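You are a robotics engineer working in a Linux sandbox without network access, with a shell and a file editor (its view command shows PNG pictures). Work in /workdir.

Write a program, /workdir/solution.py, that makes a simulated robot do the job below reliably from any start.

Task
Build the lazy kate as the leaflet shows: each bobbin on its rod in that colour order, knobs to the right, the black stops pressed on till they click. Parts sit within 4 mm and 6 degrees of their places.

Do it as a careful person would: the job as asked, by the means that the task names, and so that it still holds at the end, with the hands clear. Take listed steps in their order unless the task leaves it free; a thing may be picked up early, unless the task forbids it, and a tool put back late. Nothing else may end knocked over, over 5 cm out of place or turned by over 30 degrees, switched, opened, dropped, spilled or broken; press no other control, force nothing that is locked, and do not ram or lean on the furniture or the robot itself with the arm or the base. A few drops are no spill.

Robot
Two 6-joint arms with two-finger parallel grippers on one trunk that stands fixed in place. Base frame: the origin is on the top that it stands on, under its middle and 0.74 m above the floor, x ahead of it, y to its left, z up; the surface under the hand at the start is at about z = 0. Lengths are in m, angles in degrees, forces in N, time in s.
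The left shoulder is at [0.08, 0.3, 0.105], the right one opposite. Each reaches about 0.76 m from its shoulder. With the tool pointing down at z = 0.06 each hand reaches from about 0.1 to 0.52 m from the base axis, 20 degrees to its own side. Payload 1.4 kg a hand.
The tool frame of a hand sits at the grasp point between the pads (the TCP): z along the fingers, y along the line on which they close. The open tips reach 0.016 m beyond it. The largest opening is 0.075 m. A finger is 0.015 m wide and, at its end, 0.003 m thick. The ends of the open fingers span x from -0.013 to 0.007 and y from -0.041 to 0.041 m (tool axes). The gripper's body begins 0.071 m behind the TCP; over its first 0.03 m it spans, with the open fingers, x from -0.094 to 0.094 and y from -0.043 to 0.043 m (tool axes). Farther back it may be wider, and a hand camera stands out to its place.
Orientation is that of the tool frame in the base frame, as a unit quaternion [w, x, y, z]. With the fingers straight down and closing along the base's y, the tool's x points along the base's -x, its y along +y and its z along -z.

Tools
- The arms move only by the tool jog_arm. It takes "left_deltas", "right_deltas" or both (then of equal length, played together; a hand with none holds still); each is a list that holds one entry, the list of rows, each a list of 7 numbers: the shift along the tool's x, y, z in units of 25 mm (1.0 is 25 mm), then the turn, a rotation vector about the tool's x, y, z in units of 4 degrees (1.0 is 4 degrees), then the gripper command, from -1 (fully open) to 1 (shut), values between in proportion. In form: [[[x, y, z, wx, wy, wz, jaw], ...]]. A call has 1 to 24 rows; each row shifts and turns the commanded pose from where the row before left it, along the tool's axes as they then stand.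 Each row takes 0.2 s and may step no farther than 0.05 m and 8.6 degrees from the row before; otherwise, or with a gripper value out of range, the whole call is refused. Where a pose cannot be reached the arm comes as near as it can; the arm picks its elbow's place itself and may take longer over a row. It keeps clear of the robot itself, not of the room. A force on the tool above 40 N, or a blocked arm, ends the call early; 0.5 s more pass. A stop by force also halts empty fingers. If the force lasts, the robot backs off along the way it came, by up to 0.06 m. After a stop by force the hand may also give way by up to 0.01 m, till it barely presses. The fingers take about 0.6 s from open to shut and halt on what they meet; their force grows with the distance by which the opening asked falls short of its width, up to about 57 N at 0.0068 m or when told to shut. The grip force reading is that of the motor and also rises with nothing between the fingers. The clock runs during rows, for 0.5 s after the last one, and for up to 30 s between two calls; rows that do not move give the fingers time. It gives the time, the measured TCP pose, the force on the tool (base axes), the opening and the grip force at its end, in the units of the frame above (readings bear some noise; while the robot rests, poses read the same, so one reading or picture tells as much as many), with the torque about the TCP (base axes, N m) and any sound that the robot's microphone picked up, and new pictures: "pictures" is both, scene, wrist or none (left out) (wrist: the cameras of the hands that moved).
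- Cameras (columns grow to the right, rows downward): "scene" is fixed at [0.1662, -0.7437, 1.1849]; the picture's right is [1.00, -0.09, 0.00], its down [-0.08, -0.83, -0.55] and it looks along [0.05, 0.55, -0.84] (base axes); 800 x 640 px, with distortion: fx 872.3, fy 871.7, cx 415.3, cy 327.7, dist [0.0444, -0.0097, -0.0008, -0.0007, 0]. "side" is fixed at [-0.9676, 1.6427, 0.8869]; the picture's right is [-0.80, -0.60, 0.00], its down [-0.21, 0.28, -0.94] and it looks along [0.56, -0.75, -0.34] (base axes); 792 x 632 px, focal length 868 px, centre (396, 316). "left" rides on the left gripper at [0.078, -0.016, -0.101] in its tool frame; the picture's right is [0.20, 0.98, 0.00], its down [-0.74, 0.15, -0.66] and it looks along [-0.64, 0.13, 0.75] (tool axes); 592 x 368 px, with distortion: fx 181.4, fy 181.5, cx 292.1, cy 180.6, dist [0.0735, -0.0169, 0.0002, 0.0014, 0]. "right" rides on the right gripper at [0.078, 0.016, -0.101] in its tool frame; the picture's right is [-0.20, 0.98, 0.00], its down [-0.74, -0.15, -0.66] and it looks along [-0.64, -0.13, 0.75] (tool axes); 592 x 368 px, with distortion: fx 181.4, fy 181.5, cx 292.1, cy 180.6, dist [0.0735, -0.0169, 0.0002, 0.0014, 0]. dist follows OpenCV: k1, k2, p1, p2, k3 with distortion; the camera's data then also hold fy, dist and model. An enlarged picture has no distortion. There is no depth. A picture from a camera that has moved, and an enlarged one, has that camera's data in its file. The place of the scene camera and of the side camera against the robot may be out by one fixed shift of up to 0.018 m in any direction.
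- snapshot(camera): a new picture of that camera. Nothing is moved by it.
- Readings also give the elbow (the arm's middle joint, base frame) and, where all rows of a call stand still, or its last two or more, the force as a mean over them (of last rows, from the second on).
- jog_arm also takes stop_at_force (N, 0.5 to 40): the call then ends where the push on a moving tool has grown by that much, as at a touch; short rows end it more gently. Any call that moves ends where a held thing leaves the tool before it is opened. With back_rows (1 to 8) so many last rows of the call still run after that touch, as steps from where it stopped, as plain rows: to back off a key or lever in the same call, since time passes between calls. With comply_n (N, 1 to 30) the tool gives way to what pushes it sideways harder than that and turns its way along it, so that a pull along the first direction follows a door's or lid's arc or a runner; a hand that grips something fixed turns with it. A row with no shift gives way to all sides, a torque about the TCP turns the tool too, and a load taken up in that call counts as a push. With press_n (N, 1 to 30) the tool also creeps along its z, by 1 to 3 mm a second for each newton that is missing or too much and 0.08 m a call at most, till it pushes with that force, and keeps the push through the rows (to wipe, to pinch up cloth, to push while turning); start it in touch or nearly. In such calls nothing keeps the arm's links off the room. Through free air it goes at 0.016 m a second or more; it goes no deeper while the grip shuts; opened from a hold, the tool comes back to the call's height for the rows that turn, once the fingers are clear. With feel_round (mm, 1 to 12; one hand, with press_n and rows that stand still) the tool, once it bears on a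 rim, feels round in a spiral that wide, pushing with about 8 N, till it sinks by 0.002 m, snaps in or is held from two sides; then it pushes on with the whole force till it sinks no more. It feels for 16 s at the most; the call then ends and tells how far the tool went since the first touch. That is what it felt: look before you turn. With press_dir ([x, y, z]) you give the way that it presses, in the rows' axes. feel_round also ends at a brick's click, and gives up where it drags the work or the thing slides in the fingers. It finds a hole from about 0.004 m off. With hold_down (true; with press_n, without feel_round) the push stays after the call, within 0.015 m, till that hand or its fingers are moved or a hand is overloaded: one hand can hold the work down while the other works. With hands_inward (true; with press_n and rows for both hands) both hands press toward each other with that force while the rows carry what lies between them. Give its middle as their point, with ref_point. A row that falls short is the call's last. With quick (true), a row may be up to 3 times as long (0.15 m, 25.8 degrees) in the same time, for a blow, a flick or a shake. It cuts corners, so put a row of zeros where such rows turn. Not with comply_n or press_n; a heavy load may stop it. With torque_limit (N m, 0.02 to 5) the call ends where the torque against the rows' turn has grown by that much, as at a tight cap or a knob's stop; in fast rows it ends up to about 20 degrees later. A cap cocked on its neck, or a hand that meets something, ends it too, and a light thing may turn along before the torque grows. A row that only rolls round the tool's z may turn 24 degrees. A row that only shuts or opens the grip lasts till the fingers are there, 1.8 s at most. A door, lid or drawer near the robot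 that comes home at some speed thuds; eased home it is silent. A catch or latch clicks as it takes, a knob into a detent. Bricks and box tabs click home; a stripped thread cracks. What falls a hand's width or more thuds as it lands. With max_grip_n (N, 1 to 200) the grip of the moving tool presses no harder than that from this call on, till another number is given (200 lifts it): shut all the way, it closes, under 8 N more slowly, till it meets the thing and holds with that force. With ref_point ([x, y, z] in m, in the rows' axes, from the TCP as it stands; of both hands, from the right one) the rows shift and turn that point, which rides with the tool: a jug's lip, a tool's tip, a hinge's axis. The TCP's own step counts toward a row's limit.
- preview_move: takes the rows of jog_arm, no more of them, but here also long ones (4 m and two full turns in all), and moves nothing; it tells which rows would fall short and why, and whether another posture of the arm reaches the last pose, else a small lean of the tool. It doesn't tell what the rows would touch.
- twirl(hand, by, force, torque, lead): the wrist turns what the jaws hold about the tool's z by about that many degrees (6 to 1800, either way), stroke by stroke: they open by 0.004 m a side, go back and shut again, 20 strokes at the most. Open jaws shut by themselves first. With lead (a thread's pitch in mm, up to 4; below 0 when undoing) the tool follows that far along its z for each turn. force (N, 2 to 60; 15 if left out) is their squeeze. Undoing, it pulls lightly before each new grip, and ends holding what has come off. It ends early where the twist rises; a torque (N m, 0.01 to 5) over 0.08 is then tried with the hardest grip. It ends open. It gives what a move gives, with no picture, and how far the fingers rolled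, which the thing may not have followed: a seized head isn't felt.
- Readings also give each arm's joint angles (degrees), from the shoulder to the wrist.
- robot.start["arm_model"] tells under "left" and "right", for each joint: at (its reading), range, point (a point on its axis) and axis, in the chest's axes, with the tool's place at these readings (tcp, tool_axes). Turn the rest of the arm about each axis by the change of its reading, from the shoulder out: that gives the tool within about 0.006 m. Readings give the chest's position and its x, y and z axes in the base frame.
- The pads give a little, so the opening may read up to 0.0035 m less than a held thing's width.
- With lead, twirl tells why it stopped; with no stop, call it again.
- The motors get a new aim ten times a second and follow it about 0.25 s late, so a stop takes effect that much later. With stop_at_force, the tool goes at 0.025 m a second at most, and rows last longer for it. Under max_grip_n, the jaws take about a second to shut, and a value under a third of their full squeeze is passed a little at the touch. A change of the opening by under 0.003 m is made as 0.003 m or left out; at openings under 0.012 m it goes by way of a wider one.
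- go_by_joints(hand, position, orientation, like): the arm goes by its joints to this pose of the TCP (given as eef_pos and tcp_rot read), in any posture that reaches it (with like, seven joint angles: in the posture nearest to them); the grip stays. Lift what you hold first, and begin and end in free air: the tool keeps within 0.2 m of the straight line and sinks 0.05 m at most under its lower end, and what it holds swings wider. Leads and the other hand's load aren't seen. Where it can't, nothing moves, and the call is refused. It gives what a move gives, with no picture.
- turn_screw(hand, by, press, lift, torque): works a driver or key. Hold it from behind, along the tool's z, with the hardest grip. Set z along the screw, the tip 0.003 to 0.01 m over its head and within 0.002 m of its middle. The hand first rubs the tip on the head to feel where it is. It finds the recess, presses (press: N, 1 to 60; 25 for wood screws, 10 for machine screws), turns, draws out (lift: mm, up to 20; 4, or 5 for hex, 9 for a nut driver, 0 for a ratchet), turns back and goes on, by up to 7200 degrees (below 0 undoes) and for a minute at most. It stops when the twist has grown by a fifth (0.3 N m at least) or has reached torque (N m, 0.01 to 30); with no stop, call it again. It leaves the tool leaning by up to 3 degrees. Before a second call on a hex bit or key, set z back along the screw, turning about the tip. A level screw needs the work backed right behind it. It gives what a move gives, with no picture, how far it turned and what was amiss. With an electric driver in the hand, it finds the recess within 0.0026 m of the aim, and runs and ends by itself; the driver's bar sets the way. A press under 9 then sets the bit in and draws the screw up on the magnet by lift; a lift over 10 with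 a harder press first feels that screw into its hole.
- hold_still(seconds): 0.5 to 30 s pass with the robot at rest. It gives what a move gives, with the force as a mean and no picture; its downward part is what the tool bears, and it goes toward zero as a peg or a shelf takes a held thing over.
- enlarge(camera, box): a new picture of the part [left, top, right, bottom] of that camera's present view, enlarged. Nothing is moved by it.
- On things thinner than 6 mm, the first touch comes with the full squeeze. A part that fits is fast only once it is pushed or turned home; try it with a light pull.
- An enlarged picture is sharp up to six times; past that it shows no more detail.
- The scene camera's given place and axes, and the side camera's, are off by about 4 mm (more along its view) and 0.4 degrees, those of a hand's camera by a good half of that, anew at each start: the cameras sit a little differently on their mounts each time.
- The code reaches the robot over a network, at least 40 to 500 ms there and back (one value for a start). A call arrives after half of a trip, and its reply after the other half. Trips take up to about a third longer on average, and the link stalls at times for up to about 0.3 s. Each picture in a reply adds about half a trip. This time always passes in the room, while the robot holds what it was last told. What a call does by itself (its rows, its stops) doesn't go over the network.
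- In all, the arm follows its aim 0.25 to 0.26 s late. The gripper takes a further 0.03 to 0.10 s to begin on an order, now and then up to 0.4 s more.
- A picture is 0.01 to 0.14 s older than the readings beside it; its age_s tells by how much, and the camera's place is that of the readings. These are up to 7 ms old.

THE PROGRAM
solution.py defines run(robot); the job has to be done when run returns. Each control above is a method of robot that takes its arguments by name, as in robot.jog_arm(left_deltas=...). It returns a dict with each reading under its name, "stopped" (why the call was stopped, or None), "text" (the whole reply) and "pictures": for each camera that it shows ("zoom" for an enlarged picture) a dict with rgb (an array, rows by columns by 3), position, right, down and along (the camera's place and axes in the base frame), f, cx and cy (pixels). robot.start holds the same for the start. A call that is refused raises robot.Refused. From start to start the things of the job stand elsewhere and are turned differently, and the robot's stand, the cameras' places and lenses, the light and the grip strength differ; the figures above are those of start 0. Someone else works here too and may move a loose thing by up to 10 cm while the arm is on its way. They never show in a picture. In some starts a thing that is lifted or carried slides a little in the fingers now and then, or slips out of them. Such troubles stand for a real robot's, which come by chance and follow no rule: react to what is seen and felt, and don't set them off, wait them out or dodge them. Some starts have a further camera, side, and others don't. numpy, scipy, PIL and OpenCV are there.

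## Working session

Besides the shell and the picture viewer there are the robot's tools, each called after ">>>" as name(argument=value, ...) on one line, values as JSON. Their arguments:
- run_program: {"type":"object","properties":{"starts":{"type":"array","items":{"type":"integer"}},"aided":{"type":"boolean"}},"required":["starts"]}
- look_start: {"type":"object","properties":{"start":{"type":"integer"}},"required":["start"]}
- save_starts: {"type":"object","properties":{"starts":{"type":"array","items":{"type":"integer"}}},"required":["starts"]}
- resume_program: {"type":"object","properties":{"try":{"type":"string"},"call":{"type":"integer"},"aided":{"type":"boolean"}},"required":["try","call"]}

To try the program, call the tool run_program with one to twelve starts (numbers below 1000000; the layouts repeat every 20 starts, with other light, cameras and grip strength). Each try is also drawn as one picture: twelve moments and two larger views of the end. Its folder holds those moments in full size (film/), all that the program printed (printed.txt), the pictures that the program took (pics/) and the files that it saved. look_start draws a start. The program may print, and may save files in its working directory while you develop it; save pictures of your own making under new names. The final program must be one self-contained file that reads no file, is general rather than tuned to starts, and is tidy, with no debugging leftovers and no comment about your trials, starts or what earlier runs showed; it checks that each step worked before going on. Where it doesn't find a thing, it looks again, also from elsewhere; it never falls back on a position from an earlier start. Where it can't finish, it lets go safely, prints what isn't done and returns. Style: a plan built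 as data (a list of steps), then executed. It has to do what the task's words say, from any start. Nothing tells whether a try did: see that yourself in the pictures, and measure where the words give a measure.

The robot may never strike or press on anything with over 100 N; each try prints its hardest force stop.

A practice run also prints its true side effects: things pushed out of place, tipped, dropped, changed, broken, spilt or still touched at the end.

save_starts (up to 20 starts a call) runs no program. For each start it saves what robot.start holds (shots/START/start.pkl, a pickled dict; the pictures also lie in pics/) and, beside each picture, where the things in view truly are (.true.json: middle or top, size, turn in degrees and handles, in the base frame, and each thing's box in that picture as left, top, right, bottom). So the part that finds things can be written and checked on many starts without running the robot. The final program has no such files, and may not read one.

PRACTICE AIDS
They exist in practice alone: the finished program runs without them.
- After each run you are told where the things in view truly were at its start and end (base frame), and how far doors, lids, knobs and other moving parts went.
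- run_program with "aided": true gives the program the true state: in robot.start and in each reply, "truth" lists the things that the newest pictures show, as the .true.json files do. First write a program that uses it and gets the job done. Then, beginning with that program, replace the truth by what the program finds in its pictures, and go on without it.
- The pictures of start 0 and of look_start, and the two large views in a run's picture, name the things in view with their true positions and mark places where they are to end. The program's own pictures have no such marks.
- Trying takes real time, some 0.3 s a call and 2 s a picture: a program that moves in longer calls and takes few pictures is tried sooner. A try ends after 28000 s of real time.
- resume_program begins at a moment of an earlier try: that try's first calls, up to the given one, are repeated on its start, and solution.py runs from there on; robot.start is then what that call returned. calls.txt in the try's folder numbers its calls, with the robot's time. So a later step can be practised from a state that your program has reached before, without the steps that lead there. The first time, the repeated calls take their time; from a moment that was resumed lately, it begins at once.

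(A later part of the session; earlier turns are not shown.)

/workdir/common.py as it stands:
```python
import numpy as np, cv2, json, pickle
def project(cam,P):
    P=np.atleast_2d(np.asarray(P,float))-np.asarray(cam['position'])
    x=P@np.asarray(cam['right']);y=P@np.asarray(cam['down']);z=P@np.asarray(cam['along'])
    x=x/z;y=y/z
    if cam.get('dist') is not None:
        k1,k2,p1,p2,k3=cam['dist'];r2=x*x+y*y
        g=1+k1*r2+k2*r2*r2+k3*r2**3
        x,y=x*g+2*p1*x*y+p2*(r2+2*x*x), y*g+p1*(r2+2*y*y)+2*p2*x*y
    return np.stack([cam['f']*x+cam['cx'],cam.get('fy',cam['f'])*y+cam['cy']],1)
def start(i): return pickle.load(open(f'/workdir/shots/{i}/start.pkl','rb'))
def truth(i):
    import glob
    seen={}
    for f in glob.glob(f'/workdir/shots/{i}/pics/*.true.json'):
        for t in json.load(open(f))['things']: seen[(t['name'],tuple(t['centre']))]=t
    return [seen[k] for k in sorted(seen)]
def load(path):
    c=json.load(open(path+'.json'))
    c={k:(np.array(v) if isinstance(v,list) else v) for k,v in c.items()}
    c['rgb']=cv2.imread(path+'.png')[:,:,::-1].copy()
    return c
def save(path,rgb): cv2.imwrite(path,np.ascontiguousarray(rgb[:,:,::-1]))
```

```bash
cd /workdir; cat runs/003*/printed.txt | cut -c1-900 | sed 's/, 0.0,/,/'
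```

```text
/workdir/runs/003_start2 2 True ['Refused', '__class__', '__delattr__', '__dict__', '__dir__', '__doc__', '__eq__', '__firstlineno__', '__format__', '__ge__', '__getattr__', '__getattribute__', '__getstate__', '__gt__', '__hash__', '__init__', '__init_subclass__', '__le__', '__lt__', '__module__', '__ne__', '__new__', '__reduce__', '__reduce_ex__', '__repr__', '__setattr__', '__sizeof__', '__static_attributes__', '__str__', '__subclasshook__', '__weakref__', '_answer', '_n', 'start']
start          t=0.0 rt=0.0 [397.8 297.  132.1] [-0.34  0.    0.23] [1.1, 0.1, 0.1] [0.3, 24.9, 72.5, 82.6, 89.7, 0.4] None
zero           t=0.9 rt=1.1 [397.8 296.8 132.2] [-0.34  0.    0.11] [0.1, -0.3, -0.6] [0.3, 24.9, 72.5, 82.6, 89.7, 0.4] None
zero           t=1.8 rt=2.2 [397.8 296.8 132.2] [-0.34  0.    0.11] [0.6, -1.0, 0.3] [0.3, 24.9, 72.5, 82.6, 89.7, 0.4] None
zero           t=2.8 rt=3.3 [397.8 296.8 132.2] [-0.34  0.    0.11] [0.2, 0.5, -1.0] [0.3, 24.9, 72.5, 82.6, 89.7, 0.4] None
{'stopped': None, 'time': 2.8, 'left_eef_pos': [0.3978, 0.2968, 0.1322], 'left_tcp_rot': [0.0, -0.001, 1.0, -0.003], 'left_force': [0.2, 0.5, -1.0], 'left_mean force': [0.42, 0.17, 0.22], 'left_torque': [0.03, 0.02, 0.03], 'left_grip_width': 0.0749, 'left_grasp_force': 0.1, 'left_joint angles': [0.3, 24.9, 72.5, 82.6, 89.7, 0.4], 'left_elbow': [0.191, 0.299, 0.344], 'right_eef_pos': [0.3976, -0.2974, 0.1309], 'right_tcp_rot': [0.0, 0.003, 1.0, 0.003], 'right_force': [-0.5, 0.4, 0.2], 'right_mean force': [0.23, 0.19, 0.27], 'right_torque': [0.0, 0.01, 0.02], 'right_grip_width': 0.0749, 'right_grasp_force': 0.1, 'right_joint angles': [0.2, 24.8, 0.0, 72.8, 82.3, 89.7, 0.5], 'right_elbow': [0.1909, -0.3001, 0.3451], "left joints allow a turn about the tool's z of": [120.0, -120.0], 'chest position':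 [0.0001, 0.0, 0.1051], 'chest axes': [[1.0, 0.0, 0.0], [0.0, 1.0, 0.0], [0.0, 0.0, 1.0]
away           t=4.3 rt=5.4 [347.6 216.7 133.4] [-0.46  0.34 -0.11] [3.6, -1.5, 0.8] [13.9, 15.5, 85.0, 79.6, 89.5, 13.8] None
zero           t=5.2 rt=6.6 [347.2 216.6 133.2] [-0.46  0.34 -0.11] [3.8, -0.4, 1.1] [13.9, 15.5, 85.1, 79.6, 89.4, 13.8] None
zero           t=6.2 rt=9.2 [347.1 216.7 133.2] [-0.46  0.34 -0.11] [3.6, -1.1, 0.9] [13.9, 15.5, 85.1, 79.6, 89.4, 13.8] None
hold           t=8.9 rt=12.3 [347.1 216.7 133.2] [-0.46  0.34 -0.11] [2.3, -0.3, 0.5] [13.9, 15.5, 85.1, 79.6, 89.4, 13.8] None
ax0 1mm        t=9.8 rt=13.4 [346.4 216.5 133. ] [-0.46  0.46 -0.11] [3.3, -0.6, 2.4] [13.9, 15.4, 85.3, 79.5, 89.4, 13.9] None
ax0 1mm        t=10.8 rt=14.5 [345.5 216.1 132.6] [-0.46  0.46 -0.11] [2.8, -0.7, 0.7] [14.0, 15.2, 85.7, 79.4, 89.4, 14.0] None
ax0 1mm        t=11.7 rt=16.9 [344.  216.4 132.2] [-0.46  0.46  0.  ] [3.6, -1.2, 1.1] [14.0, 14.9, 86.2, 79.2, 89.4, 14.0] None
ax0 1mm        t=12.7 rt=18.4 [344.  216.6 132.4] [-0.46  0.46  0.  ] [1.3, -0.9, -1.0] [14.0, 14.8, 86.2, 79.3, 89.4, 14.0] None
ax0 1mm        t=13.6 rt=19.6 [343.  216.8 132.9] [-0.46  0.34  0.  ] [4.5, 0.4, 1.2] [14.0, 14.5, 86.4, 79.2, 89.4, 14.0] None
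ax0 1mm        t=14.5 rt=20.8 [341.7 216.9 132.7] [-0.46  0.46  0.  ] [2.9, -0.7, 1.2] [14.0, 14.3, 86.8, 79.2, 89.4, 14.0] None
ax0 1mm        t=15.5 rt=22.0 [340.1 217.4 132.6] [-0.46  0.46  0.  ] [4.1, 1.7] [14.0, 14.0, 0.0, 87.2, 79.1, 89.4, 14.0] None
ax0 1mm        t=16.4 rt=23.2 [339.2 217.  132.4] [-0.46  0.46  0.  ] [4.1, -0.1, 1.2] [14.1, 13.8, 87.5, 79.0, 89.4, 14.1] None
ax0 1mm        t=17.3 rt=25.3 [338.3 217.  132.4] [-0.46  0.46 -0.11] [3.1, -0.7, 1.0] [14.2, 13.6, 87.8, 78.9, 89.4, 14.1] None
ax0 1mm        t=18.2 rt=26.3 [337.5 216.9 132.5] [-0.46  0.46 -0.11] [3.8, -0.7, 1.5] [14.3, 13.4, 88.0, 78.9, 89.4, 14.2] None
ax0 -1mm       t=19.1 rt=27.3 [337.4 216.9 132.5] [-0.46  0.46 -0.11] [3.0, -0.7, 0.4] [14.3, 13.4, 88.0, 78.9, 89.4, 14.2] None
ax0 -1mm       t=20.1 rt=28.3 [339.  216.3 132.9] [-0.46  0.23 -0.11] [-3.0, 1.1, -1.8] [14.3, 13.6, 87.6, 78.9, 89.4, 14.2] None
ax0 -1mm       t=21.0 rt=29.1 [340.  216.6 133.2] [-0.46  0.11  0.  ] [-2.6, 0.3, -1.0] [14.2, 13.7, 87.3, 78.9, 89.5, 14.2] None
ax0 -1mm       t=22.0 rt=30.0 [341.7 216.5 133.5] [-0.57  0.    0.11] [-4.0, 1.2, -2.0] [14.1, 14.0, 86.9, 79.0, 89.5, 14.2] None
ax0 -1mm       t=22.9 rt=32.2 [341.9 216.4 133.2] [-0.46  0.    0.11] [-3.0, -0.2, -0.5] [14.1, 14.0, 87.0, 78.9, 89.5, 14.2] None
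ax0 -1mm       t=23.8 rt=33.1 [343.7 216.5 133.4] [-0.57  0.    0.11] [-2.7, 1.1, -1.1] [14.0, 14.4, 86.5, 79.0, 89.5, 14.2] None
ax0 -1mm       t=24.7 rt=34.2 [343.8 216.3 132.8] [-0.46  0.11  0.11] [-2.4, 0.5, -0.8] [14.0, 14.5, 86.5, 79.0, 89.5, 14.2] None
ax0 -1mm       t=25.7 rt=35.3 [345.6 216.3 132.8] [-0.57  0.    0.23] [-3.7, 0.2, -1.3] [14.0, 14.8, 86.0, 79.0, 89.5, 14.2] None
ax0 -1mm       t=26.6 rt=36.3 [347.4 216.1 132.7] [-0.57 -0.11  0.23] [-4.3, -0.1, -2.0] [13.9, 15.2, 85.5, 79.1, 89.5, 14.2] None
ax0 -1mm       t=27.5 rt=37.3 [348.6 216.3 132.5] [-0.57  0.    0.34] [-4.8, 0.1, -1.9] [13.8, 15.5, 85.3, 79.1, 89.5, 14.1] None
ax1 1mm        t=28.5 rt=39.3 [348.7 216.5 132.6] [-0.57 -0.11  0.34] [-2.6, -0.2, -0.8] [13.8, 15.5, 85.3, 79.1, 89.5, 14.1] None
ax1 1mm        t=29.4 rt=40.4 [348.7 217.3 132.3] [-0.46  0.    0.34] [-0.3, 0.1, 0.2] [13.7, 15.4, 85.3, 79.1, 89.5, 14.0] None
ax1 1mm        t=30.3 rt=41.4 [348.4 218.4 131.9] [-0.46  0.11  0.34] [2.5, -0.5, 1.4] [13.5, 15.4, 85.5, 79.1, 89.5, 13.9] None
ax1 1mm        t=31.3 rt=42.5 [347.3 218.9 131.4] [-0.46  0.23  0.34] [2.8, -1.5, 1.3] [13.4, 15.3, 85.8, 79.1, 89.5, 13.8] None
ax1 1mm        t=32.2 rt=43.6 [347.8 220.3 131.6] [-0.46  0.23  0.34] [-1.6, -0.4, -1.7] [13.2, 15.3, 85.7, 79.1, 89.5, 13.6] None
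ax1 1mm        t=33.1 rt=44.6 [347.8 221.4 131.3] [-0.46  0.34  0.34] [-0.6, -0.3, -0.1] [13.1, 15.3, 85.8, 79.1, 89.5, 13.4] None
ax1 1mm        t=34.1 rt=46.8 [347.7 221.8 131.9] [-0.46  0.23  0.34] [2.4, -1.8, 0.8] [12.9, 15.2, 85.8, 79.1, 89.5, 13.3] None
ax1 1mm        t=35.0 rt=47.7 [348.  222.9 132.1] [-0.46  0.23  0.34] [0.4, -1.0, -1.2] [12.8, 15.2, 85.8, 79.1, 89.5, 13.1] None
ax1 1mm        t=35.9 rt=48.9 [348.5 224.7 132.2] [-0.46  0.11  0.34] [2.0, -1.6, -0.4] [12.5, 15.1, 85.8, 79.1, 89.5, 12.8] None
ax1 1mm        t=36.9 rt=50.0 [348.4 225.4 132.6] [-0.46  0.    0.34] [2.5, -1.4, 1.9] [12.4, 15.0, 85.9, 79.1, 89.5, 12.7] None
ax1 -1mm       t=37.9 rt=51.4 [348.4 225.4 132.6] [-0.46  0.11  0.34] [2.0, -1.3, 1.3] [12.4, 15.0, 85.9, 79.1, 89.5, 12.7] None
ax1 -1mm       t=38.8 rt=52.5 [347.8 224.2 132.3] [-0.46  0.11  0.23] [0.8, 0.5, -0.6] [12.6, 15.0, 85.9, 79.1, 89.5, 12.7] None
ax1 -1mm       t=39.7 rt=54.8 [347.6 223.6 132.3] [-0.46  0.11  0.  ] [-2.7, 0.6, -2.5] [12.7, 15.0, 85.8, 79.2, 89.5, 12.8] None
ax1 -1mm       t=40.6 rt=55.9 [347.3 222.4 132.3] [-0.46  0.23 -0.11] [-2.1, 0.6, 1.1] [13.0, 15.0, 85.9, 79.2, 89.5, 12.9] None
ax1 -1mm       t=41.6 rt=57.3 [347.1 221.7 132.6] [-0.46  0.11 -0.11] [-3.0, 0.4, -0.7] [13.1, 15.1, 85.8, 79.2, 89.5, 13.0] None
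ax1 -1mm       t=42.6 rt=58.5 [347.5 220.6 132.6] [-0.46  0.11  0.  ] [-2.9, 1.5, -2.0] [13.2, 15.1, 85.7, 79.2, 89.5, 13.2] None
ax1 -1mm       t=43.5 rt=59.5 [347.4 219.7 132.8] [-0.46  0.11  0.  ] [-2.5, 1.2, -1.8] [13.3, 15.1, 85.6, 79.2, 89.5, 13.3] None
ax1 -1mm       t=44.5 rt=60.6 [347.4 219.  132.4] [-0.46  0.11  0.  ] [-2.0, 0.9, 0.5] [13.4, 15.2, 85.6, 79.1, 89.5, 13.4] None
ax1 -1mm       t=45.4 rt=62.7 [347.4 218.6 132.7] [-0.46  0.11  0.  ] [-2.5, 1.4, -2.5] [13.6, 15.2, 85.6, 79.2, 89.5, 13.6] None
ax1 -1mm       t=46.4 rt=64.1 [348.1 217.1 132.9] [-0.46  0.    0.  ] [-3.5, 0.6, -1.4] [13.7, 15.4, 85.3, 79.2, 89.5, 13.7] None
ax2 1mm        t=47.4 rt=65.1 [347.9 216.9 132.7] [-0.46  0.   -0.11] [0.9, 0.8, 0.9] [13.8, 15.3, 85.4, 79.1, 89.5, 13.7] None
ax2 1mm        t=48.3 rt=66.3 [347.3 217.1 131.4] [-0.46  0.23 -0.11] [0.9, 0.8, 1.8] [13.8, 15.3, 85.8, 79.0, 89.5, 13.8] None
ax2 1mm        t=49.3 rt=67.6 [347.  217.6 129.8] [-0.46  0.23  0.  ] [1.8, -0.8, 1.5] [13.7, 15.3, 86.2, 78.7, 89.5, 13.7] None
ax2 1mm        t=50.2 rt=68.6 [347.3 217.3 129.5] [-0.46  0.23  0.11] [1.0, 0.1, 1.6] [13.8, 15.3, 86.2, 78.5, 89.5, 13.8] None
ax2 1mm        t=51.1 rt=70.8 [347.3 217.4 127.9] [-0.46  0.23  0.11] [1.1, -0.5, 0.9] [13.7, 15.3, 86.5, 78.2, 89.5, 13.8] None
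ax2 1mm        t=52.1 rt=71.9 [346.8 217.5 126.7] [-0.46  0.34  0.11] [2.3, -0.6, 1.4] [13.8, 15.3, 86.8, 78.0, 89.5, 13.8] None
ax2 1mm        t=53.0 rt=73.1 [347.2 216.5 126.4] [-0.46  0.23  0.  ] [2.2, 0.3, 0.7] [13.9, 15.3, 86.9, 77.8, 89.5, 13.9] None
ax2 1mm        t=53.9 rt=74.4 [347.2 216.9 125.9] [-0.46  0.23  0.11] [2.2, -0.6, 1.5] [13.8, 15.3, 87.0, 77.8, 89.5, 13.9] None
ax2 1mm        t=54.9 rt=75.6 [347.6 216.7 125.7] [-0.46  0.23  0.11] [-2.6, -0.3, 0.2] [13.8, 15.4, 87.0, 77.7, 89.5, 13.9] None
ax2 1mm        t=55.8 rt=76.7 [347.4 217.3 123.5] [-0.46  0.23  0.11] [1.5, -0.5, 1.0] [13.8, 15.3, 87.6, 77.2, 89.5, 13.9] None
ax2 -1mm       t=56.7 rt=78.9 [347.1 216.2 123.8] [-0.46  0.23  0.  ] [-1.5, 0.4, -0.8] [13.9, 15.3, 87.5, 77.3, 89.5, 14.0] None
ax2 -1mm       t=57.7 rt=80.0 [347.4 215.7 124.3] [-0.46  0.11  0.  ] [-1.5, 1.2, -1.6] [14.0, 15.3, 87.4, 77.3, 89.5, 14.0] None
ax2 -1mm       t=58.6 rt=81.2 [348.  216.2 124.9] [-0.46  0.    0.11] [-2.7, 0.8, -2.3] [13.9, 15.3, 87.2, 77.4, 89.5, 14.0] None
ax2 -1mm       t=59.5 rt=82.3 [348.2 216.8 126.2] [-0.46  0.    0.23] [-0.9, -0.5, -1.3] [13.8, 15.3, 86.9, 77.7, 89.5, 14.0] None
ax2 -1mm       t=60.5 rt=83.4 [348.3 216.2 127.7] [-0.46 -0.11  0.11] [-1.8, 0.3, -2.1] [13.9, 15.3, 86.5, 78.0, 89.5, 14.0] None
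ax2 -1mm       t=61.4 rt=84.5 [348.7 216.8 128.4] [-0.57 -0.11  0.23] [-1.7, -0.3, -0.7] [13.8, 15.3, 86.3, 78.1, 89.5, 14.0] None
ax2 -1mm       t=62.3 rt=86.8 [348.3 216.5 129.1] [-0.46 -0.11  0.23] [-1.6, 0.7, -1.1] [13.8, 15.3, 86.2, 78.2, 89.5, 14.0] None
ax2 -1mm       t=63.4 rt=87.9 [348.1 216.4 129.6] [-0.46  0.    0.11] [-2.1, -0.9] [13.8, 15.3, 0.0, 86.1, 78.4, 89.5, 14.0] None
ax2 -1mm       t=64.3 rt=89.1 [347.7 216.7 130.8] [-0.46  0.    0.11] [-1.3, -0.2, -1.3] [13.9, 15.3, 85.8, 78.7, 89.5, 14.0] None
ax2 -1mm       t=65.2 rt=90.3 [349.  216.4 132.7] [-0.57 -0.11  0.23] [-1.5, -0.6, -0.9] [13.8, 15.4, 85.3, 79.1, 89.5, 14.0] None
ax0 5mm        t=66.2 rt=91.4 [343.4 217.3 132.3] [-0.46  0.23  0.  ] [4.6, -0.9, 0.6] [14.0, 14.5, 86.6, 79.0, 89.5, 14.0] None
ax0 5mm        t=67.0 rt=92.6 [338.2 216.9 131.9] [-0.34  0.46 -0.11] [3.5, -0.7, 1.2] [14.2, 13.5, 87.9, 78.8, 89.5, 14.2] None
ax0 5mm        t=68.0 rt=94.9 [332.4 217.2 132.2] [-0.34  0.46 -0.11] [3.1, -0.8, 1.0] [14.4, 12.3, 89.4, 78.6, 89.5, 14.3] None
ax0 -5mm       t=68.9 rt=95.8 [337.8 216.5 133.3] [-0.46  0.    0.11] [-4.4, -0.1, -1.6] [14.3, 13.1, 88.0, 78.7, 89.5, 14.4] None
ax0 -5mm       t=69.9 rt=96.8 [343.6 215.8 133.5] [-0.57 -0.11  0.23] [-3.7, 0.1, -0.9] [14.2, 14.3, 86.5, 78.9, 89.5, 14.4] None
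ax0 -5mm       t=70.9 rt=97.9 [348.  216.1 133.4] [-0.46 -0.11  0.34] [-3.7, 0.3, -1.9] [13.9, 15.2, 85.3, 79.2, 89.5, 14.2] None
ax1 5mm        t=71.8 rt=99.1 [348.9 221.4 133.5] [-0.46 -0.11  0.46] [3.0, -1.1, 1.1] [13.0, 15.2, 85.4, 79.2, 89.5, 13.4] None
ax1 5mm        t=72.8 rt=100.3 [348.8 226.1 132.6] [-0.46  0.11  0.34] [2.9, -1.1, 0.9] [12.2, 15.1, 85.7, 79.2, 89.5, 12.6] None
ax1 5mm        t=73.7 rt=102.7 [349.1 230.2 132.4] [-0.46  0.23  0.46] [3.4, -0.3, 0.6] [11.5, 15.0, 85.9, 79.2, 89.5, 11.9] None
ax1 -5mm       t=74.8 rt=104.0 [348.3 227.  132.4] [-0.46  0.23  0.  ] [2.2, 0.5, 0.7] [12.2, 15.0, 85.9, 79.2, 89.5, 12.2] None
ax1 -5mm       t=75.7 rt=105.2 [346.9 221.9 132.4] [-0.57  0.23 -0.11] [-3.4, 0.9, -1.1] [13.0, 15.1, 85.8, 79.2, 89.5, 13.0] None
ax1 -5mm       t=76.6 rt=106.4 [348.8 217.1 132.6] [-0.46  0.    0.  ] [-3.0, 0.1, -1.8] [13.8, 15.5, 85.2, 79.2, 89.5, 13.8] None
ax2 5mm        t=77.6 rt=107.6 [347.3 217.3 128.1] [-0.46  0.23  0.  ] [3.6, -0.3, 1.1] [13.8, 15.4, 86.3, 78.3, 89.5, 13.8] None
ax2 5mm        t=78.5 rt=108.7 [347.7 216.5 123.8] [-0.46  0.23  0.  ] [1.6, 0.5, 2.2] [13.9, 15.4, 87.4, 77.3, 89.5, 13.9] None
ax2 5mm        t=79.4 rt=110.9 [347.7 216.8 117.6] [-0.46  0.23  0.  ] [-0.6, 0.4, -0.9] [13.9, 15.4, 88.8, 75.9, 89.5, 13.8] None
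ax2 -5mm       t=80.3 rt=111.9 [348.2 216.8 122. ] [-0.46  0.11  0.  ] [-1.4, 0.1, -1.7] [13.8, 15.4, 87.8, 76.8, 89.5, 13.9] None
ax2 -5mm       t=81.3 rt=112.9 [348.5 216.6 127.2] [-0.57  0.    0.  ] [-1.7, -0.1, -2.1] [13.9, 15.4, 86.5, 78.0, 89.5, 13.9] None
ax2 -5mm       t=82.2 rt=114.0 [348.7 216.4 132.4] [-0.57 -0.11  0.  ] [-3.2, 0.6, -2.1] [13.9, 15.5, 85.3, 79.1, 89.5, 13.9] None
rot0 1deg      t=83.3 rt=115.1 [348.5 217.4 132.3] [-1.03  0.    0.11] [-2.7, 0.6, -1.3] [13.5, 15.3, 85.6, 78.9, 89.0, 13.6] None
rot0 1deg      t=84.2 rt=116.2 [348.7 218.2 132.4] [-1.83  0.23  0.46] [-1.6, -0.7, -1.3] [12.9, 15.3, 85.6, 78.9, 88.2, 13.3] None
rot0 1deg      t=85.2 rt=118.5 [347.7 217.8 132.4] [-2.86  0.34  0.34] [4.3, -1.5, 1.3] [12.4, 15.0, 86.0, 78.7, 87.1, 12.8] None
rot0 1deg      t=86.2 rt=119.8 [347.2 217.9 132.6] [-3.9   0.23  0.23] [-1.9, -0.1, -1.0] [12.0, 14.5, 86.5, 78.3, 86.2, 12.3] None
rot0 -1deg     t=87.2 rt=121.0 [347.  217.5 132.7] [-3.67  0.11  0.  ] [-0.1, 0.1, -0.4] [12.2, 14.5, 86.5, 78.3, 86.4, 12.3] None
rot0 -1deg     t=88.1 rt=122.3 [347.4 217.  133.6] [-2.41 -0.11  0.11] [-3.7, 0.6, -2.0] [12.8, 14.7, 86.0, 78.7, 87.6, 12.9] None
rot0 -1deg     t=89.1 rt=123.5 [348.2 216.8 133. ] [-1.72  0.23 -0.11] [-1.9, 1.5, -1.1] [13.2, 15.3, 85.5, 79.0, 88.3, 13.1] None
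rot0 -1deg     t=90.0 rt=124.5 [348.5 216.3 133.2] [-0.57  0.    0.23] [4.0, 0.5, 1.5] [13.8, 15.4, 85.2, 79.2, 89.4, 14.0] None
rot1 1deg      t=90.9 rt=126.6 [348.2 216.6 133.3] [-0.34  0.92  0.23] [-3.4, 0.4, -2.7] [13.8, 16.2, 84.3, 80.2, 89.3, 14.0] None
rot1 1deg      t=91.9 rt=127.8 [348.1 216.7 133.2] [-0.23  1.83  0.34] [-4.3, 0.6, -1.9] [13.7, 17.1, 83.4, 81.2, 89.4, 14.0] None
rot1 1deg      t=92.8 rt=128.9 [348.8 217.  133.1] [-0.11  2.98  0.34] [-4.0, 0.2, -1.4] [13.6, 18.4, 82.0, 82.6, 89.2, 14.0] None
rot1 1deg      t=93.9 rt=130.1 [348.  217.3 132.9] [-0.23  3.78  0.11] [-3.8, -0.1, -1.5] [13.4, 18.9, 81.5, 83.3, 88.9, 13.5] None
rot1 -1deg     t=94.8 rt=131.3 [347.6 216.8 132.5] [-0.23  3.32  0.  ] [3.7, -1.5, 0.9] [13.6, 18.3, 82.2, 82.6, 89.0, 13.6] None
rot1 -1deg     t=95.8 rt=132.4 [347.8 217.1 133.1] [-0.34  2.29  0.  ] [3.7, -1.1, 0.4] [13.5, 17.4, 83.1, 81.6, 89.0, 13.6] None
rot1 -1deg     t=96.7 rt=134.5 [347.8 216.7 132.2] [-0.34  1.72 -0.11] [2.6, 0.2, 1.4] [13.8, 16.9, 83.8, 80.8, 89.4, 13.7] None
rot1 -1deg     t=97.7 rt=135.6 [347.7 217.2 133. ] [-0.46  0.57 -0.11] [3.4, -1.2, 0.3] [13.8, 15.8, 84.8, 79.8, 89.4, 13.7] None
rot2 1deg      t=98.6 rt=136.6 [348.  217.1 132. ] [-0.34  0.23 -0.46] [-1.4, 1.3, -2.4] [13.9, 15.6, 85.3, 79.3, 89.6, 13.4] None
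rot2 1deg      t=99.5 rt=137.7 [348.3 216.4 132.6] [-0.34  0.   -1.6 ] [3.9, -0.5, 0.9] [14.2, 15.6, 85.1, 79.3, 89.7, 12.6] None
rot2 1deg      t=100.4 rt=138.9 [348.  216.8 132.3] [-0.34  0.11 -2.41] [-0.2, 0.5, -0.5] [14.2, 15.6, 85.2, 79.3, 89.6, 11.8] None
rot2 1deg      t=101.4 rt=140.1 [347.4 217.1 131.9] [-0.34  0.23 -3.55] [-2.6, 0.5, -1.7] [14.3, 15.6, 85.2, 79.3, 89.6, 10.8] None
rot2 -1deg     t=102.3 rt=142.4 [347.6 217.2 132.4] [-0.34  0.23 -3.21] [-0.5, 0.4, -1.3] [14.2, 15.6, 85.1, 79.4, 89.6, 11.1] None
rot2 -1deg     t=103.3 rt=143.6 [347.9 217.5 132.4] [-0.34  0.11 -2.29] [1.4, -1.1, 0.2] [14.1, 15.6, 85.2, 79.3, 89.6, 11.8] None
rot2 -1deg     t=104.2 rt=144.7 [348.1 217.2 132.4] [-0.34  0.23 -1.15] [0.2, -0.2, 0.2] [14.0, 15.6, 85.2, 79.3, 89.6, 12.7] None
rot2 -1deg     t=105.1 rt=145.9 [348.3 217.  132.3] [-0.34  0.23 -0.11] [1.0, -0.5, 1.2] [13.8, 15.6, 85.2, 79.3, 89.6, 13.8] None
147.3778510093689 taken ['stopped', 'text', 'taken', 'pictures']
148.82486820220947 6.01 times; it has an f, cx and cy of its own ['stopped', 'text', '6.01 times; it has an f, cx and cy of its own', 'pictures'] (373, 592, 3)
150.3226239681244 1.06 times; it has an f, cx and cy of its own ['stopped', 'text', '1.06 times; it has an f, cx and cy of its own', 'pictures'] (373, 592, 3)
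151.6536340713501 2.56 times; it has an f, cx and cy of its own ['stopped', 'text', '2.56 times; it has an f, cx and cy of its own', 'pictures'] (373, 592, 3)
152.9874885082245 1.95 times; it has an f, cx and cy of its own ['stopped', 'text', '1.95 times; it has an f, cx and cy of its own', 'pictures'] (373, 592, 3)
154.73492431640625 16.63 times; it has an f, cx and cy of its own ['stopped', 'text', '16.63 times; it has an f, cx and cy of its own', 'pictures'] (373, 592, 3)
None
```

```bash
cd /workdir; cat > kin0.py <<'EOF'
import numpy as np
from scipy.spatial.transform import Rotation as Rot
def expm(v): return Rot.from_rotvec(v).as_matrix()
def logm(R): return Rot.from_matrix(R).as_rotvec()
def Q(q): return Rot.from_quat([q[1],q[2],q[3],q[0]]).as_matrix()
DOWN=np.diag([-1.,1,-1])
def aim(yaw=0,lean_x=0,lean_y=0):
    "yaw about vertical, then lean fingers toward +x / +y (degrees)"
    r=np.radians
    return expm([0,-r(lean_x),0])@expm([r(lean_y),0,0])@expm([0,0,r(yaw)])@DOWN
class Chain:
    def __init__(s,start,side):
        m=start['arm_model'][side]; k=[0,1,3,4,5,6]; c=np.array(start['chest position'])
        s.at=np.radians(np.array(m['at'])[k]); s.range=np.radians(np.array(m['range'])[k])
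        s.point=np.array(m['point'])[k]+c; s.axis=np.array(m['axis'])[k]; s.axis/=np.linalg.norm(s.axis,axis=1)[:,None]
        s.p=np.array(m['tcp'])+c; u,_,v=np.linalg.svd(np.array(m['tool_axes']).T); s.R=u@v
    def fk(s,q):
        R=np.eye(3);t=np.zeros(3);ax=[];pt=[]
        for i in range(6):
            ax.append(R@s.axis[i]);pt.append(R@s.point[i]+t)
            E=expm(s.axis[i]*(q[i]-s.at[i])); t=R@(s.point[i]-E@s.point[i])+t; R=R@E
        p=R@s.p+t; ax=np.array(ax);pt=np.array(pt)
        return p,R@s.R,np.vstack([np.cross(ax,p-pt).T,ax.T]),pt
    def ik(s,p,R,q=None):
        q=s.at.copy() if q is None else q.copy()
        for _ in range(60):
            pp,RR,J,_=s.fk(q); e=np.r_[p-pp,logm(R@RR.T)]
            if np.abs(e).max()<1e-6: break
            d=np.linalg.solve(J.T@J+1e-5*np.eye(6),J.T@e); q+=d*min(1,0.4/np.abs(d).max())
        return q,np.abs(e).max()
    def margin(s,q): return np.degrees(np.minimum(q-s.range[:,0],s.range[:,1]-q))
EOF
python3 -c "
from common import *; from kin0 import *
s=start(2)
L=Chain(s,'left');Rr=Chain(s,'right')
p,R,J,_=L.fk(np.radians([13.9,15.5,85.0,79.6,89.5,13.8]));print(p,np.degrees(logm(R@DOWN)))
def t(c,p,*a):
    q,e=c.ik(np.array(p),aim(*a)); print(p,a,np.round(np.degrees(q)),'err %.4f'%e,'margin',np.round(c.margin(q).min()))
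print('left board')
for y in (-0.147,0.057,0.5):
  for z in (0.06,0.13):
    for lx in (0,15): t(L,[0.325,y,z],0,lx,0)
print('left bobbin')
for p in ([0.39,-0.095,0.06],[0.39,-0.095,0.125],[0.231,0.27,0.035],[0.231,0.27,0.13],[0.181,0.12,0.13],[0.2,-0.045,0.12],[0.41,0.07,0.12]):
    for ly in (0,-20,-30): t(L,p,-90,0,ly)
print('right rod')
for p in ([0.242,-0.473,0.027],[0.192,-0.423,0.027],[0.392,-0.473,0.09],[0.39,0.036,0.06],[0.39,0.036,0.1],[0.39,-0.1,0.06],[0.2,-0.11,0.06]):
    for ly in (0,15,25): t(Rr,p,90,0,ly)
"
```

```text
[0.34766003 0.21652019 0.13373571] [-0.45900955  0.21880458 -0.10495473]
left board
[0.325, -0.147, 0.06] (0, 0, 0) [55. 61. 32. 88. 90. 55.] err 0.0330 margin 0.0
[0.325, -0.147, 0.06] (0, 15, 0) [ 59.  75.  -2.  99. 103.  59.] err 0.0108 margin -11.0
[0.325, -0.147, 0.13] (0, 0, 0) [ 55.  60.  20. 100.  90.  55.] err 0.0557 margin -12.0
[0.325, -0.147, 0.13] (0, 15, 0) [ 59.  51.  33.  87. 103.  59.] err 0.0324 margin 1.0
[0.325, 0.057, 0.06] (0, 0, 0) [38. 28. 84. 68. 90. 38.] err 0.0000 margin 20.0
[0.325, 0.057, 0.06] (0, 15, 0) [ 43.  17.  99.  53. 100.  42.] err 0.0000 margin 35.0
[0.325, 0.057, 0.13] (0, 0, 0) [38. 28. 69. 83. 90. 38.] err 0.0000 margin 5.0
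[0.325, 0.057, 0.13] (0, 15, 0) [ 43.  16.  84.  69. 100.  42.] err 0.0000 margin 19.0
[0.325, 0.5, 0.06] (0, 0, 0) [-33.  22.  93.  65.  90. -33.] err 0.0000 margin 23.0
[0.325, 0.5, 0.06] (0, 15, 0) [-37.  11. 106.  50.  81. -36.] err 0.0000 margin 38.0
[0.325, 0.5, 0.13] (0, 0, 0) [-33.  21.  78.  81.  90. -33.] err 0.0000 margin 7.0
[0.325, 0.5, 0.13] (0, 15, 0) [-37.  10.  92.  66.  81. -36.] err 0.0000 margin 22.0
left bobbin
[0.39, -0.095, 0.06] (-90, 0, 0) [ 53.  68.  18.  94.  90. -37.] err 0.0408 margin -6.0
[0.39, -0.095, 0.06] (-90, 0, -20) [ 49.  54.  39.  71.  77. -39.] err 0.0000 margin 17.0
[0.39, -0.095, 0.06] (-90, 0, -30) [ 47.  43.  62.  53.  70. -39.] err 0.0000 margin 35.0
[0.39, -0.095, 0.125] (-90, 0, 0) [ 53.  68.   6. 106.  90. -37.] err 0.0559 margin -18.0
[0.39, -0.095, 0.125] (-90, 0, -20) [ 49.  57.  21.  87.  77. -39.] err 0.0137 margin 1.0
[0.39, -0.095, 0.125] (-90, 0, -30) [ 47.  46.  41.  70.  70. -39.] err 0.0000 margin 18.0
[0.231, 0.27, 0.035] (-90, 0, 0) [ 23. -16. 139.  57.  90. -67.] err 0.0000 margin 31.0
[0.231, 0.27, 0.035] (-90, 0, -20) [  5. -21. 141.  58.  70. -85.] err 0.0000 margin 30.0
[0.231, 0.27, 0.035] (-90, 0, -30) [ -5. -18. 141.  61.  60. -96.] err 0.0000 margin 22.0
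[0.231, 0.27, 0.13] (-90, 0, 0) [ 23. -19. 119.  80.  90. -67.] err 0.0000 margin 8.0
[0.231, 0.27, 0.13] (-90, 0, -20) [  5. -23. 120.  81.  70. -85.] err 0.0000 margin 7.0
[0.231, 0.27, 0.13] (-90, 0, -30) [ -5. -21. 121.  83.  60. -96.] err 0.0000 margin 5.0
[0.181, 0.12, 0.13] (-90, 0, 0) [ 62.  -4. 107.  77.  90. -28.] err 0.0000 margin 11.0
[0.181, 0.12, 0.13] (-90, 0, -20) [ 54. -20. 119.  64.  78. -35.] err 0.0000 margin 24.0
[0.181, 0.12, 0.13] (-90, 0, -30) [ 48. -27. 125.  58.  71. -38.] err 0.0000 margin 30.0
[0.2, -0.045, 0.12] (-90, 0, 0) [ 70.  33.  63.  84.  90. -20.] err 0.0000 margin 4.0
[0.2, -0.045, 0.12] (-90, 0, -20) [ 67.  14.  90.  58.  82. -22.] err 0.0000 margin 30.0
[0.2, -0.045, 0.12] (-90, 0, -30) [ 65.   5. 102.  45.  78. -22.] err 0.0000 margin 43.0
[0.41, 0.07, 0.12] (-90, 0, 0) [ 38.  43.  47.  90.  90. -52.] err 0.0000 margin -2.0
[0.41, 0.07, 0.12] (-90, 0, -20) [ 32.  28.  69.  72.  73. -57.] err 0.0000 margin 16.0
[0.41, 0.07, 0.12] (-90, 0, -30) [ 28.  23.  78.  63.  64. -59.] err 0.0000 margin 25.0
right rod
[0.242, -0.473, 0.027] (90, 0, 0) [ -35.   -6.  133.   53.   90. -125.] err 0.0000 margin -7.0
[0.242, -0.473, 0.027] (90, 0, 15) [ -44.    3.  124.   64.   79. -135.] err 0.0000 margin -17.0
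[0.242, -0.473, 0.027] (90, 0, 25) [ -48.   10.  117.   72.   74. -141.] err 0.0000 margin -23.0
[0.192, -0.423, 0.027] (90, 0, 0) [ -31.  -24.  146.   58.   90. -121.] err 0.0000 margin -3.0
[0.192, -0.423, 0.027] (90, 0, 15) [ -43.  -13.  138.   66.   79. -134.] err 0.0000 margin -16.0
[0.192, -0.423, 0.027] (90, 0, 25) [ -49.   -5.  133.   72.   74. -142.] err 0.0000 margin -24.0
[0.392, -0.473, 0.09] (90, 0, 0) [ -21.   19.   91.   71.   90. -111.] err 0.0000 margin 7.0
[0.392, -0.473, 0.09] (90, 0, 15) [ -28.   25.   81.   81.   77. -118.] err 0.0000 margin -0.0
[0.392, -0.473, 0.09] (90, 0, 25) [ -32.   31.   73.   90.   69. -124.] err 0.0000 margin -6.0
[0.39, 0.036, 0.06] (90, 0, 0) [ 49.  78.  -6. 108.  90. -41.] err 0.0036 margin -20.0
[0.39, 0.036, 0.06] (90, 0, 15) [ 45.  44.  57.  68.  80. -44.] err 0.0000 margin 20.0
[0.39, 0.036, 0.06] (90, 0, 25) [ 43.  36.  72.  54.  72. -44.] err 0.0000 margin 34.0
[0.39, 0.036, 0.1] (90, 0, 0) [ 49.  64.  13. 103.  90. -41.] err 0.0208 margin -15.0
[0.39, 0.036, 0.1] (90, 0, 15) [ 45.  46.  44.  79.  80. -44.] err 0.0000 margin 9.0
[0.39, 0.036, 0.1] (90, 0, 25) [ 43.  36.  63.  64.  72. -44.] err 0.0000 margin 24.0
[0.39, -0.1, 0.06] (90, 0, 0) [ 36.  32.  78.  70.  90. -54.] err 0.0000 margin 18.0
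[0.39, -0.1, 0.06] (90, 0, 15) [ 31.  24.  89.  59.  77. -58.] err 0.0000 margin 29.0
[0.39, -0.1, 0.06] (90, 0, 25) [ 27.  20.  96.  52.  68. -60.] err 0.0000 margin 36.0
[0.2, -0.11, 0.06] (90, 0, 0) [ 59.   2. 117.  60.  90. -31.] err 0.0000 margin 28.0
[0.2, -0.11, 0.06] (90, 0, 15) [ 54. -10. 128.  50.  81. -36.] err 0.0000 margin 38.0
[0.2, -0.11, 0.06] (90, 0, 25) [ 49. -17. 134.  44.  74. -38.] err 0.0000 margin 41.0
```

```bash
cd /workdir; python3 -c "
from common import *; from kin0 import *
s=start(2)
L=Chain(s,'left');Rr=Chain(s,'right')
def m(c,p,*a):
    q0=np.radians([0,20,85,70,90,0]); q0[0]=np.arctan2(p[1]-c.point[0][1],p[0]-0.06)*c.axis[0][2]; q0[5]=q0[0]+np.radians(a[0])*(1 if c is L else -1)
    q,e=c.ik(np.array(p),aim(*a),q0); mm=c.margin(q); mm[2]-=15
    return '  -- ' if e>1e-4 else '%3d/%d'%(mm.min(),mm.argmin()+1)
LX=(-30,-15,0,15,30,45)
print('board right slot worst; lean_x',LX)
for x in (0.325,0.30,0.275):
  for y in (-0.147,-0.097):
    for z in (0.07,0.1): print(x,y,z,[m(L,[x,y,z],0,lx,0) for lx in LX])
for yaw,LY in ((90,(-15,0,15,30)),(-90,(0,30,50))):
 for ly in LY:
  print('yaw',yaw,'lean_y',ly)
  for p in ([0.242,-0.473,0.034],[0.192,-0.423,0.034],[0.392,-0.473,0.034],[0.39,0.036,0.06],[0.39,-0.064,0.06],[0.26,-0.064,0.06]):
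    print('  ',p,' '.join(m(Rr,p,yaw,lx,ly) for lx in LX))
"
```

```text
board right slot worst; lean_x (-30, -15, 0, 15, 30, 45)
0.325 -0.147 0.07 ['  -- ', '  -- ', '  -- ', '  -- ', ' 15/4', ' 33/4']
0.325 -0.147 0.1 ['  -- ', '  -- ', '  -- ', '  -- ', '  2/4', ' 26/4']
0.325 -0.097 0.07 ['  -- ', '  -- ', '  -- ', ' 12/4', ' 28/4', ' 43/4']
0.325 -0.097 0.1 ['  -- ', '  -- ', '  -- ', '  3/4', ' 21/4', ' 37/4']
0.3 -0.147 0.07 ['  -- ', '  -- ', '  -- ', '  -- ', ' 17/4', ' 32/4']
0.3 -0.147 0.1 ['  -- ', '  -- ', '  -- ', '  -- ', '  8/4', ' 25/4']
0.3 -0.097 0.07 ['  -- ', '  -- ', ' -3/4', ' 15/4', ' 29/4', ' 41/4']
0.3 -0.097 0.1 ['  -- ', '  -- ', '  -- ', '  7/4', ' 22/4', ' 35/4']
0.275 -0.147 0.07 ['  -- ', '  -- ', '  -- ', '  1/4', ' 18/4', ' 30/4']
0.275 -0.147 0.1 ['  -- ', '  -- ', '  -- ', '  -- ', '  9/4', ' 23/4']
0.275 -0.097 0.07 ['  -- ', '  -- ', '  2/4', ' 17/4', ' 28/4', ' 39/4']
0.275 -0.097 0.1 ['  -- ', '  -- ', ' -7/4', '  9/4', ' 21/4', ' 33/4']
yaw 90 lean_y -15
   [0.242, -0.473, 0.034]  10/6   5/6   1/6  -2/6  -5/6 -11/3
   [0.192, -0.423, 0.034]  18/4  15/6   9/3   0/3  -6/3 -13/3
   [0.392, -0.473, 0.034]   0/4  14/6  12/6  11/6  11/6   9/3
   [0.39, 0.036, 0.06]   --    --    --    --   11/4  28/4
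   [0.39, -0.064, 0.06]   --    --    0/4  17/4  33/4  42/5
   [0.26, -0.064, 0.06] -11/4   0/4  11/4  20/4  27/4  33/4
yaw 90 lean_y 0
   [0.242, -0.473, 0.034]   5/6  -1/6  -7/6 -13/6 -20/6 -26/6
   [0.192, -0.423, 0.034]  10/6   4/6  -2/6 -12/6 -26/6 -47/6
   [0.392, -0.473, 0.034]  -9/4   9/6   6/6   4/6   3/6   4/6
   [0.39, 0.036, 0.06]   --    --    --   19/4  38/4  49/5
   [0.39, -0.064, 0.06]   --   -7/4  14/4  33/4  51/4  43/3
   [0.26, -0.064, 0.06]   0/4  12/4  24/4  35/4  42/3  34/3
yaw 90 lean_y 15
   [0.242, -0.473, 0.034]   0/6  -8/6 -16/6 -26/6 -37/6 -49/6
   [0.192, -0.423, 0.034]   2/6  -5/6 -16/6 -29/6 -47/6 -70/6
   [0.392, -0.473, 0.034] -20/4   0/4   0/6  -4/6  -6/6  -7/6
   [0.39, 0.036, 0.06]   --    --   20/4  39/4  58/4  52/3
   [0.39, -0.064, 0.06] -20/4   7/4  28/4  46/4  44/3  30/3
   [0.26, -0.064, 0.06]  11/4  25/4  37/4  38/3  28/3  19/3
yaw 90 lean_y 30
   [0.242, -0.473, 0.034]  -6/4 -15/6 -26/6 -38/6 -52/6 -69/6
   [0.192, -0.423, 0.034]  -4/6 -15/6 -27/6 -43/6 -61/6 -83/6
   [0.392, -0.473, 0.034] -35/4 -11/4  -9/6 -15/6 -21/6 -26/6
   [0.39, 0.036, 0.06]   --   19/4  39/4  57/4  51/3  39/3
   [0.39, -0.064, 0.06]  -1/4  20/4  40/4  48/3  34/3  21/3
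   [0.26, -0.064, 0.06]  23/4  37/4  36/3  26/3  16/3   6/3
yaw -90 lean_y 0
   [0.242, -0.473, 0.034]   9/4  22/4  33/4  31/3  23/3  16/3
   [0.192, -0.423, 0.034]  14/4  24/4  25/3  18/3  12/3   8/3
   [0.392, -0.473, 0.034] -17/4   5/4  25/4  43/4  41/3  27/3
   [0.39, 0.036, 0.06]   --   -9/4 -13/6 -16/6 -17/6 -16/6
   [0.39, -0.064, 0.06] -19/4   1/6  -2/6  -4/6  -5/6  -4/6
   [0.26, -0.064, 0.06]  -2/6  -9/6 -15/6 -21/6 -26/6 -30/6
yaw -90 lean_y 30
   [0.242, -0.473, 0.034]  -5/4   3/4  11/4  18/4  22/4  23/4
   [0.192, -0.423, 0.034]   3/4  11/4  17/4  21/4  23/4  23/4
   [0.392, -0.473, 0.034]   --  -15/4   2/4  16/4  30/4  35/5
   [0.39, 0.036, 0.06]  -5/6  -8/6  -8/6  -7/6  -4/6   0/6
   [0.39, -0.064, 0.06]   8/4   7/6   6/6   5/6   7/6  10/6
   [0.26, -0.064, 0.06]   1/6  -2/6  -5/6  -6/6  -5/6  -6/3
yaw -90 lean_y 50
   [0.242, -0.473, 0.034] -15/4  -9/4  -3/4   0/4   0/4   0/4
   [0.192, -0.423, 0.034]  -3/4   1/4   5/4   7/4   7/4   5/4
   [0.392, -0.473, 0.034]   --    --  -19/4  -8/4  -1/4   3/4
   [0.39, 0.036, 0.06] -15/6 -14/6 -12/6  -8/6  -3/6   3/6
   [0.39, -0.064, 0.06]   9/6   7/6   7/6   8/6  10/6  13/6
   [0.26, -0.064, 0.06]  -1/6  -3/6  -4/6  -2/6  -5/3 -12/3
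```

```bash
cd /workdir; cat > exp_lib.py <<'EOF'
import numpy as np, pickle, time
from kin0 import *
from common import project
class Rig:
    def __init__(s,robot):
        s.r=robot; s.last=robot.start
        s.cmd={h:(np.array(robot.start[h+'_eef_pos']),Q(robot.start[h+'_tcp_rot'])) for h in ('left','right')}
        s.jaw={'left':-1,'right':-1}; s.log=[]; s.t0=time.time(); s.cam={}
        s.note('start',robot.start)
    def note(s,tag,r):
        if 'time' in r: s.last=r
        for k,v in r.get('pictures',{}).items():
            if k!='zoom': s.cam[k]=v
        s.log.append((tag,{k:v for k,v in s.last.items() if k not in('pictures','text')},{k:{a:b for a,b in v.items() if a!='rgb'} for k,v in r.get('pictures',{}).items()},r.get('truth')))
        pickle.dump(s.log,open('log.pkl','wb'))
    def go(s,left=None,right=None,step=0.035,n=None,tag='',**kw):
        T={h:t for h,t in (('left',left),('right',right)) if t is not None}
        N=n or 1
        for h,t in T.items():
            p,R=s.cmd[h]; N=max(N,int(np.ceil(np.linalg.norm(t[0]-p)/step)),int(np.ceil(np.degrees(np.linalg.norm(logm(R.T@t[1])))/8)))
        for h,t in T.items():
            p,R=s.cmd[h]; w=logm(R.T@t[1])/N; d=(np.array(t[0])-p)/N; rows=[]
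            if len(t)>2: s.jaw[h]=t[2]
            for i in range(N):
                rows.append([*map(float,R.T@d/0.025),*map(float,np.degrees(w)/4),s.jaw[h]]); R=R@expm(w)
            kw[h+'_deltas']=[rows]; s.cmd[h]=(np.array(t[0],float),t[1])
        r=s.r.jog_arm(**kw); s.note(tag,r)
        out=f"{len(s.log)-1} {tag} t={r['time']} rt={time.time()-s.t0:.0f} {r['stopped']}"
        for h in T:
            out+=f" | {h} dp={np.round((np.array(r[h+'_eef_pos'])-s.cmd[h][0])*1000,1)} dr={np.round(np.degrees(logm(Q(r[h+'_tcp_rot'])@s.cmd[h][1].T)),1)} F={r[h+'_force']} w={r[h+'_grip_width']}"
        out+=' '.join(l for l in r['text'].split('\n') if 'reach' in l or 'sound' in l or 'click' in l)
        print(out); return r
    def zoom(s,cam,P,mag,tag=''):
        c=s.cam[cam]; u,v=project(c,P)[0]; H,W=c['rgb'].shape[:2]; w,h=W/mag/2,H/mag/2
        u=np.clip(u,w,W-w);v=np.clip(v,h,H-h)
        r=s.r.enlarge(camera=cam,box=[float(u-w),float(v-h),float(u+w),float(v+h)]); s.note(tag+' '+cam,r); print(len(s.log)-1,'zoom',cam,tag); return r
EOF
cat > solution.py <<'EOF'
import sys; sys.path.insert(0,'/workdir')
from exp_lib import *
def run(robot):
    g=Rig(robot)
    b=np.array([t for t in robot.start['truth'] if t['name']=='lazy kate base'][0]['centre']); b[2]=0
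    P=lambda x,y,z: b+[x,y,z]
    def both(l,r,zl=None,zr=None):
        g.go(l,r,pictures='wrist')
        if zl is not None: g.zoom('left',zl[0],zl[1])
        if zr is not None: g.zoom('right',zr[0],zr[1])
    both((P(0.05,0.3,0.15),aim(0,10)),(P(0.05,-0.3,0.13),aim(0,10)),(P(0,0.26,0.02),1.6),(P(0,-0.3,0.02),1.6))
    both((P(0.02,0.2,0.13),aim(-45,10,-10)),(P(0.0,-0.33,0.10),aim(45,0)),(P(0,0.17,0.02),1.6),(P(0,-0.3,0.02),1.6))
    both((P(0.0,0.17,0.12),aim(-90,10,-25)),(P(0.0,-0.375,0.08),aim(85,-5)),(P(0,0.17,0.02),2),(P(0,-0.3,0.02),2))
    both((P(0.0,0.27,0.12),aim(-90,0,-15)),(P(0.07,-0.25,0.08),aim(90,10,10)),(P(-0.04,0.27,0.02),5),(P(0.077,-0.24,0.027),6))
    both((P(0.02,0.25,0.13),aim(0,25)),(P(0.07,-0.15,0.09),aim(90,15,15)),(P(0.09,0.265,0.06),3),(P(0,0,0.028),2))
    both((P(0.0,0.335,0.11),aim(0,30)),(P(0.0,-0.08,0.09),aim(90,15,15)),(P(-0.07,0.335,0.04),2),(P(0,0,0.028),1.6))
    both((P(0.0,0.335,0.13),aim(0,0)),(P(0.0,-0.05,0.09),aim(45,15,15)),(P(0,0.335,0.04),1.6),(P(-0.08,0,0.028),3))
    both((P(0.0,0.05,0.12),aim(0,25)),(P(0.0,-0.25,0.11),aim(45,10,15)),(P(0,0,0.028),1.6),(P(0,-0.3,0.028),1.6))
    both((P(0.06,0.0,0.11),aim(-90,10,-25)),(P(-0.05,-0.36,0.09),aim(0,0,0)),(P(0,0,0.028),1.6),(P(-0.05,-0.33,0.028),2))
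    both((P(-0.06,0.0,0.09),aim(-90,10,-25)),(P(0.02,-0.25,0.07),aim(0,20,0)),(P(0,0,0.028),1.6),(P(0.0,-0.24,0.028),6))
    both((P(-0.1,0.0,0.09),aim(0,5,0)),(P(0.0,-0.40,0.12),aim(0,0,0),0),(P(-0.1,0,0.028),4),(P(0.0,-0.33,0.028),1.6))
    g.go((P(0.0,0.45,0.15),aim(0,0,0),1),(P(-0.05,-0.5,0.15),aim(0,0,0),1),pictures='both')
    for q in [(0.05,0.335,0.04),(-0.05,0.335,0.04),(0.06,0.24,0.04),(-0.05,0.22,0.03),(0.07,0,0.028),(-0.07,0,0.028),(0.04,-0.31,0.027),(-0.04,-0.31,0.027)]:
        g.zoom('scene',P(*q),6)
    for q in [(0.0,0.335,0.04),(0.0,0.2,0.04),(0,0,0.028),(0.0,-0.31,0.027)]:
        g.zoom('side',P(*q),6)
EOF
```

```text
(no output)
```

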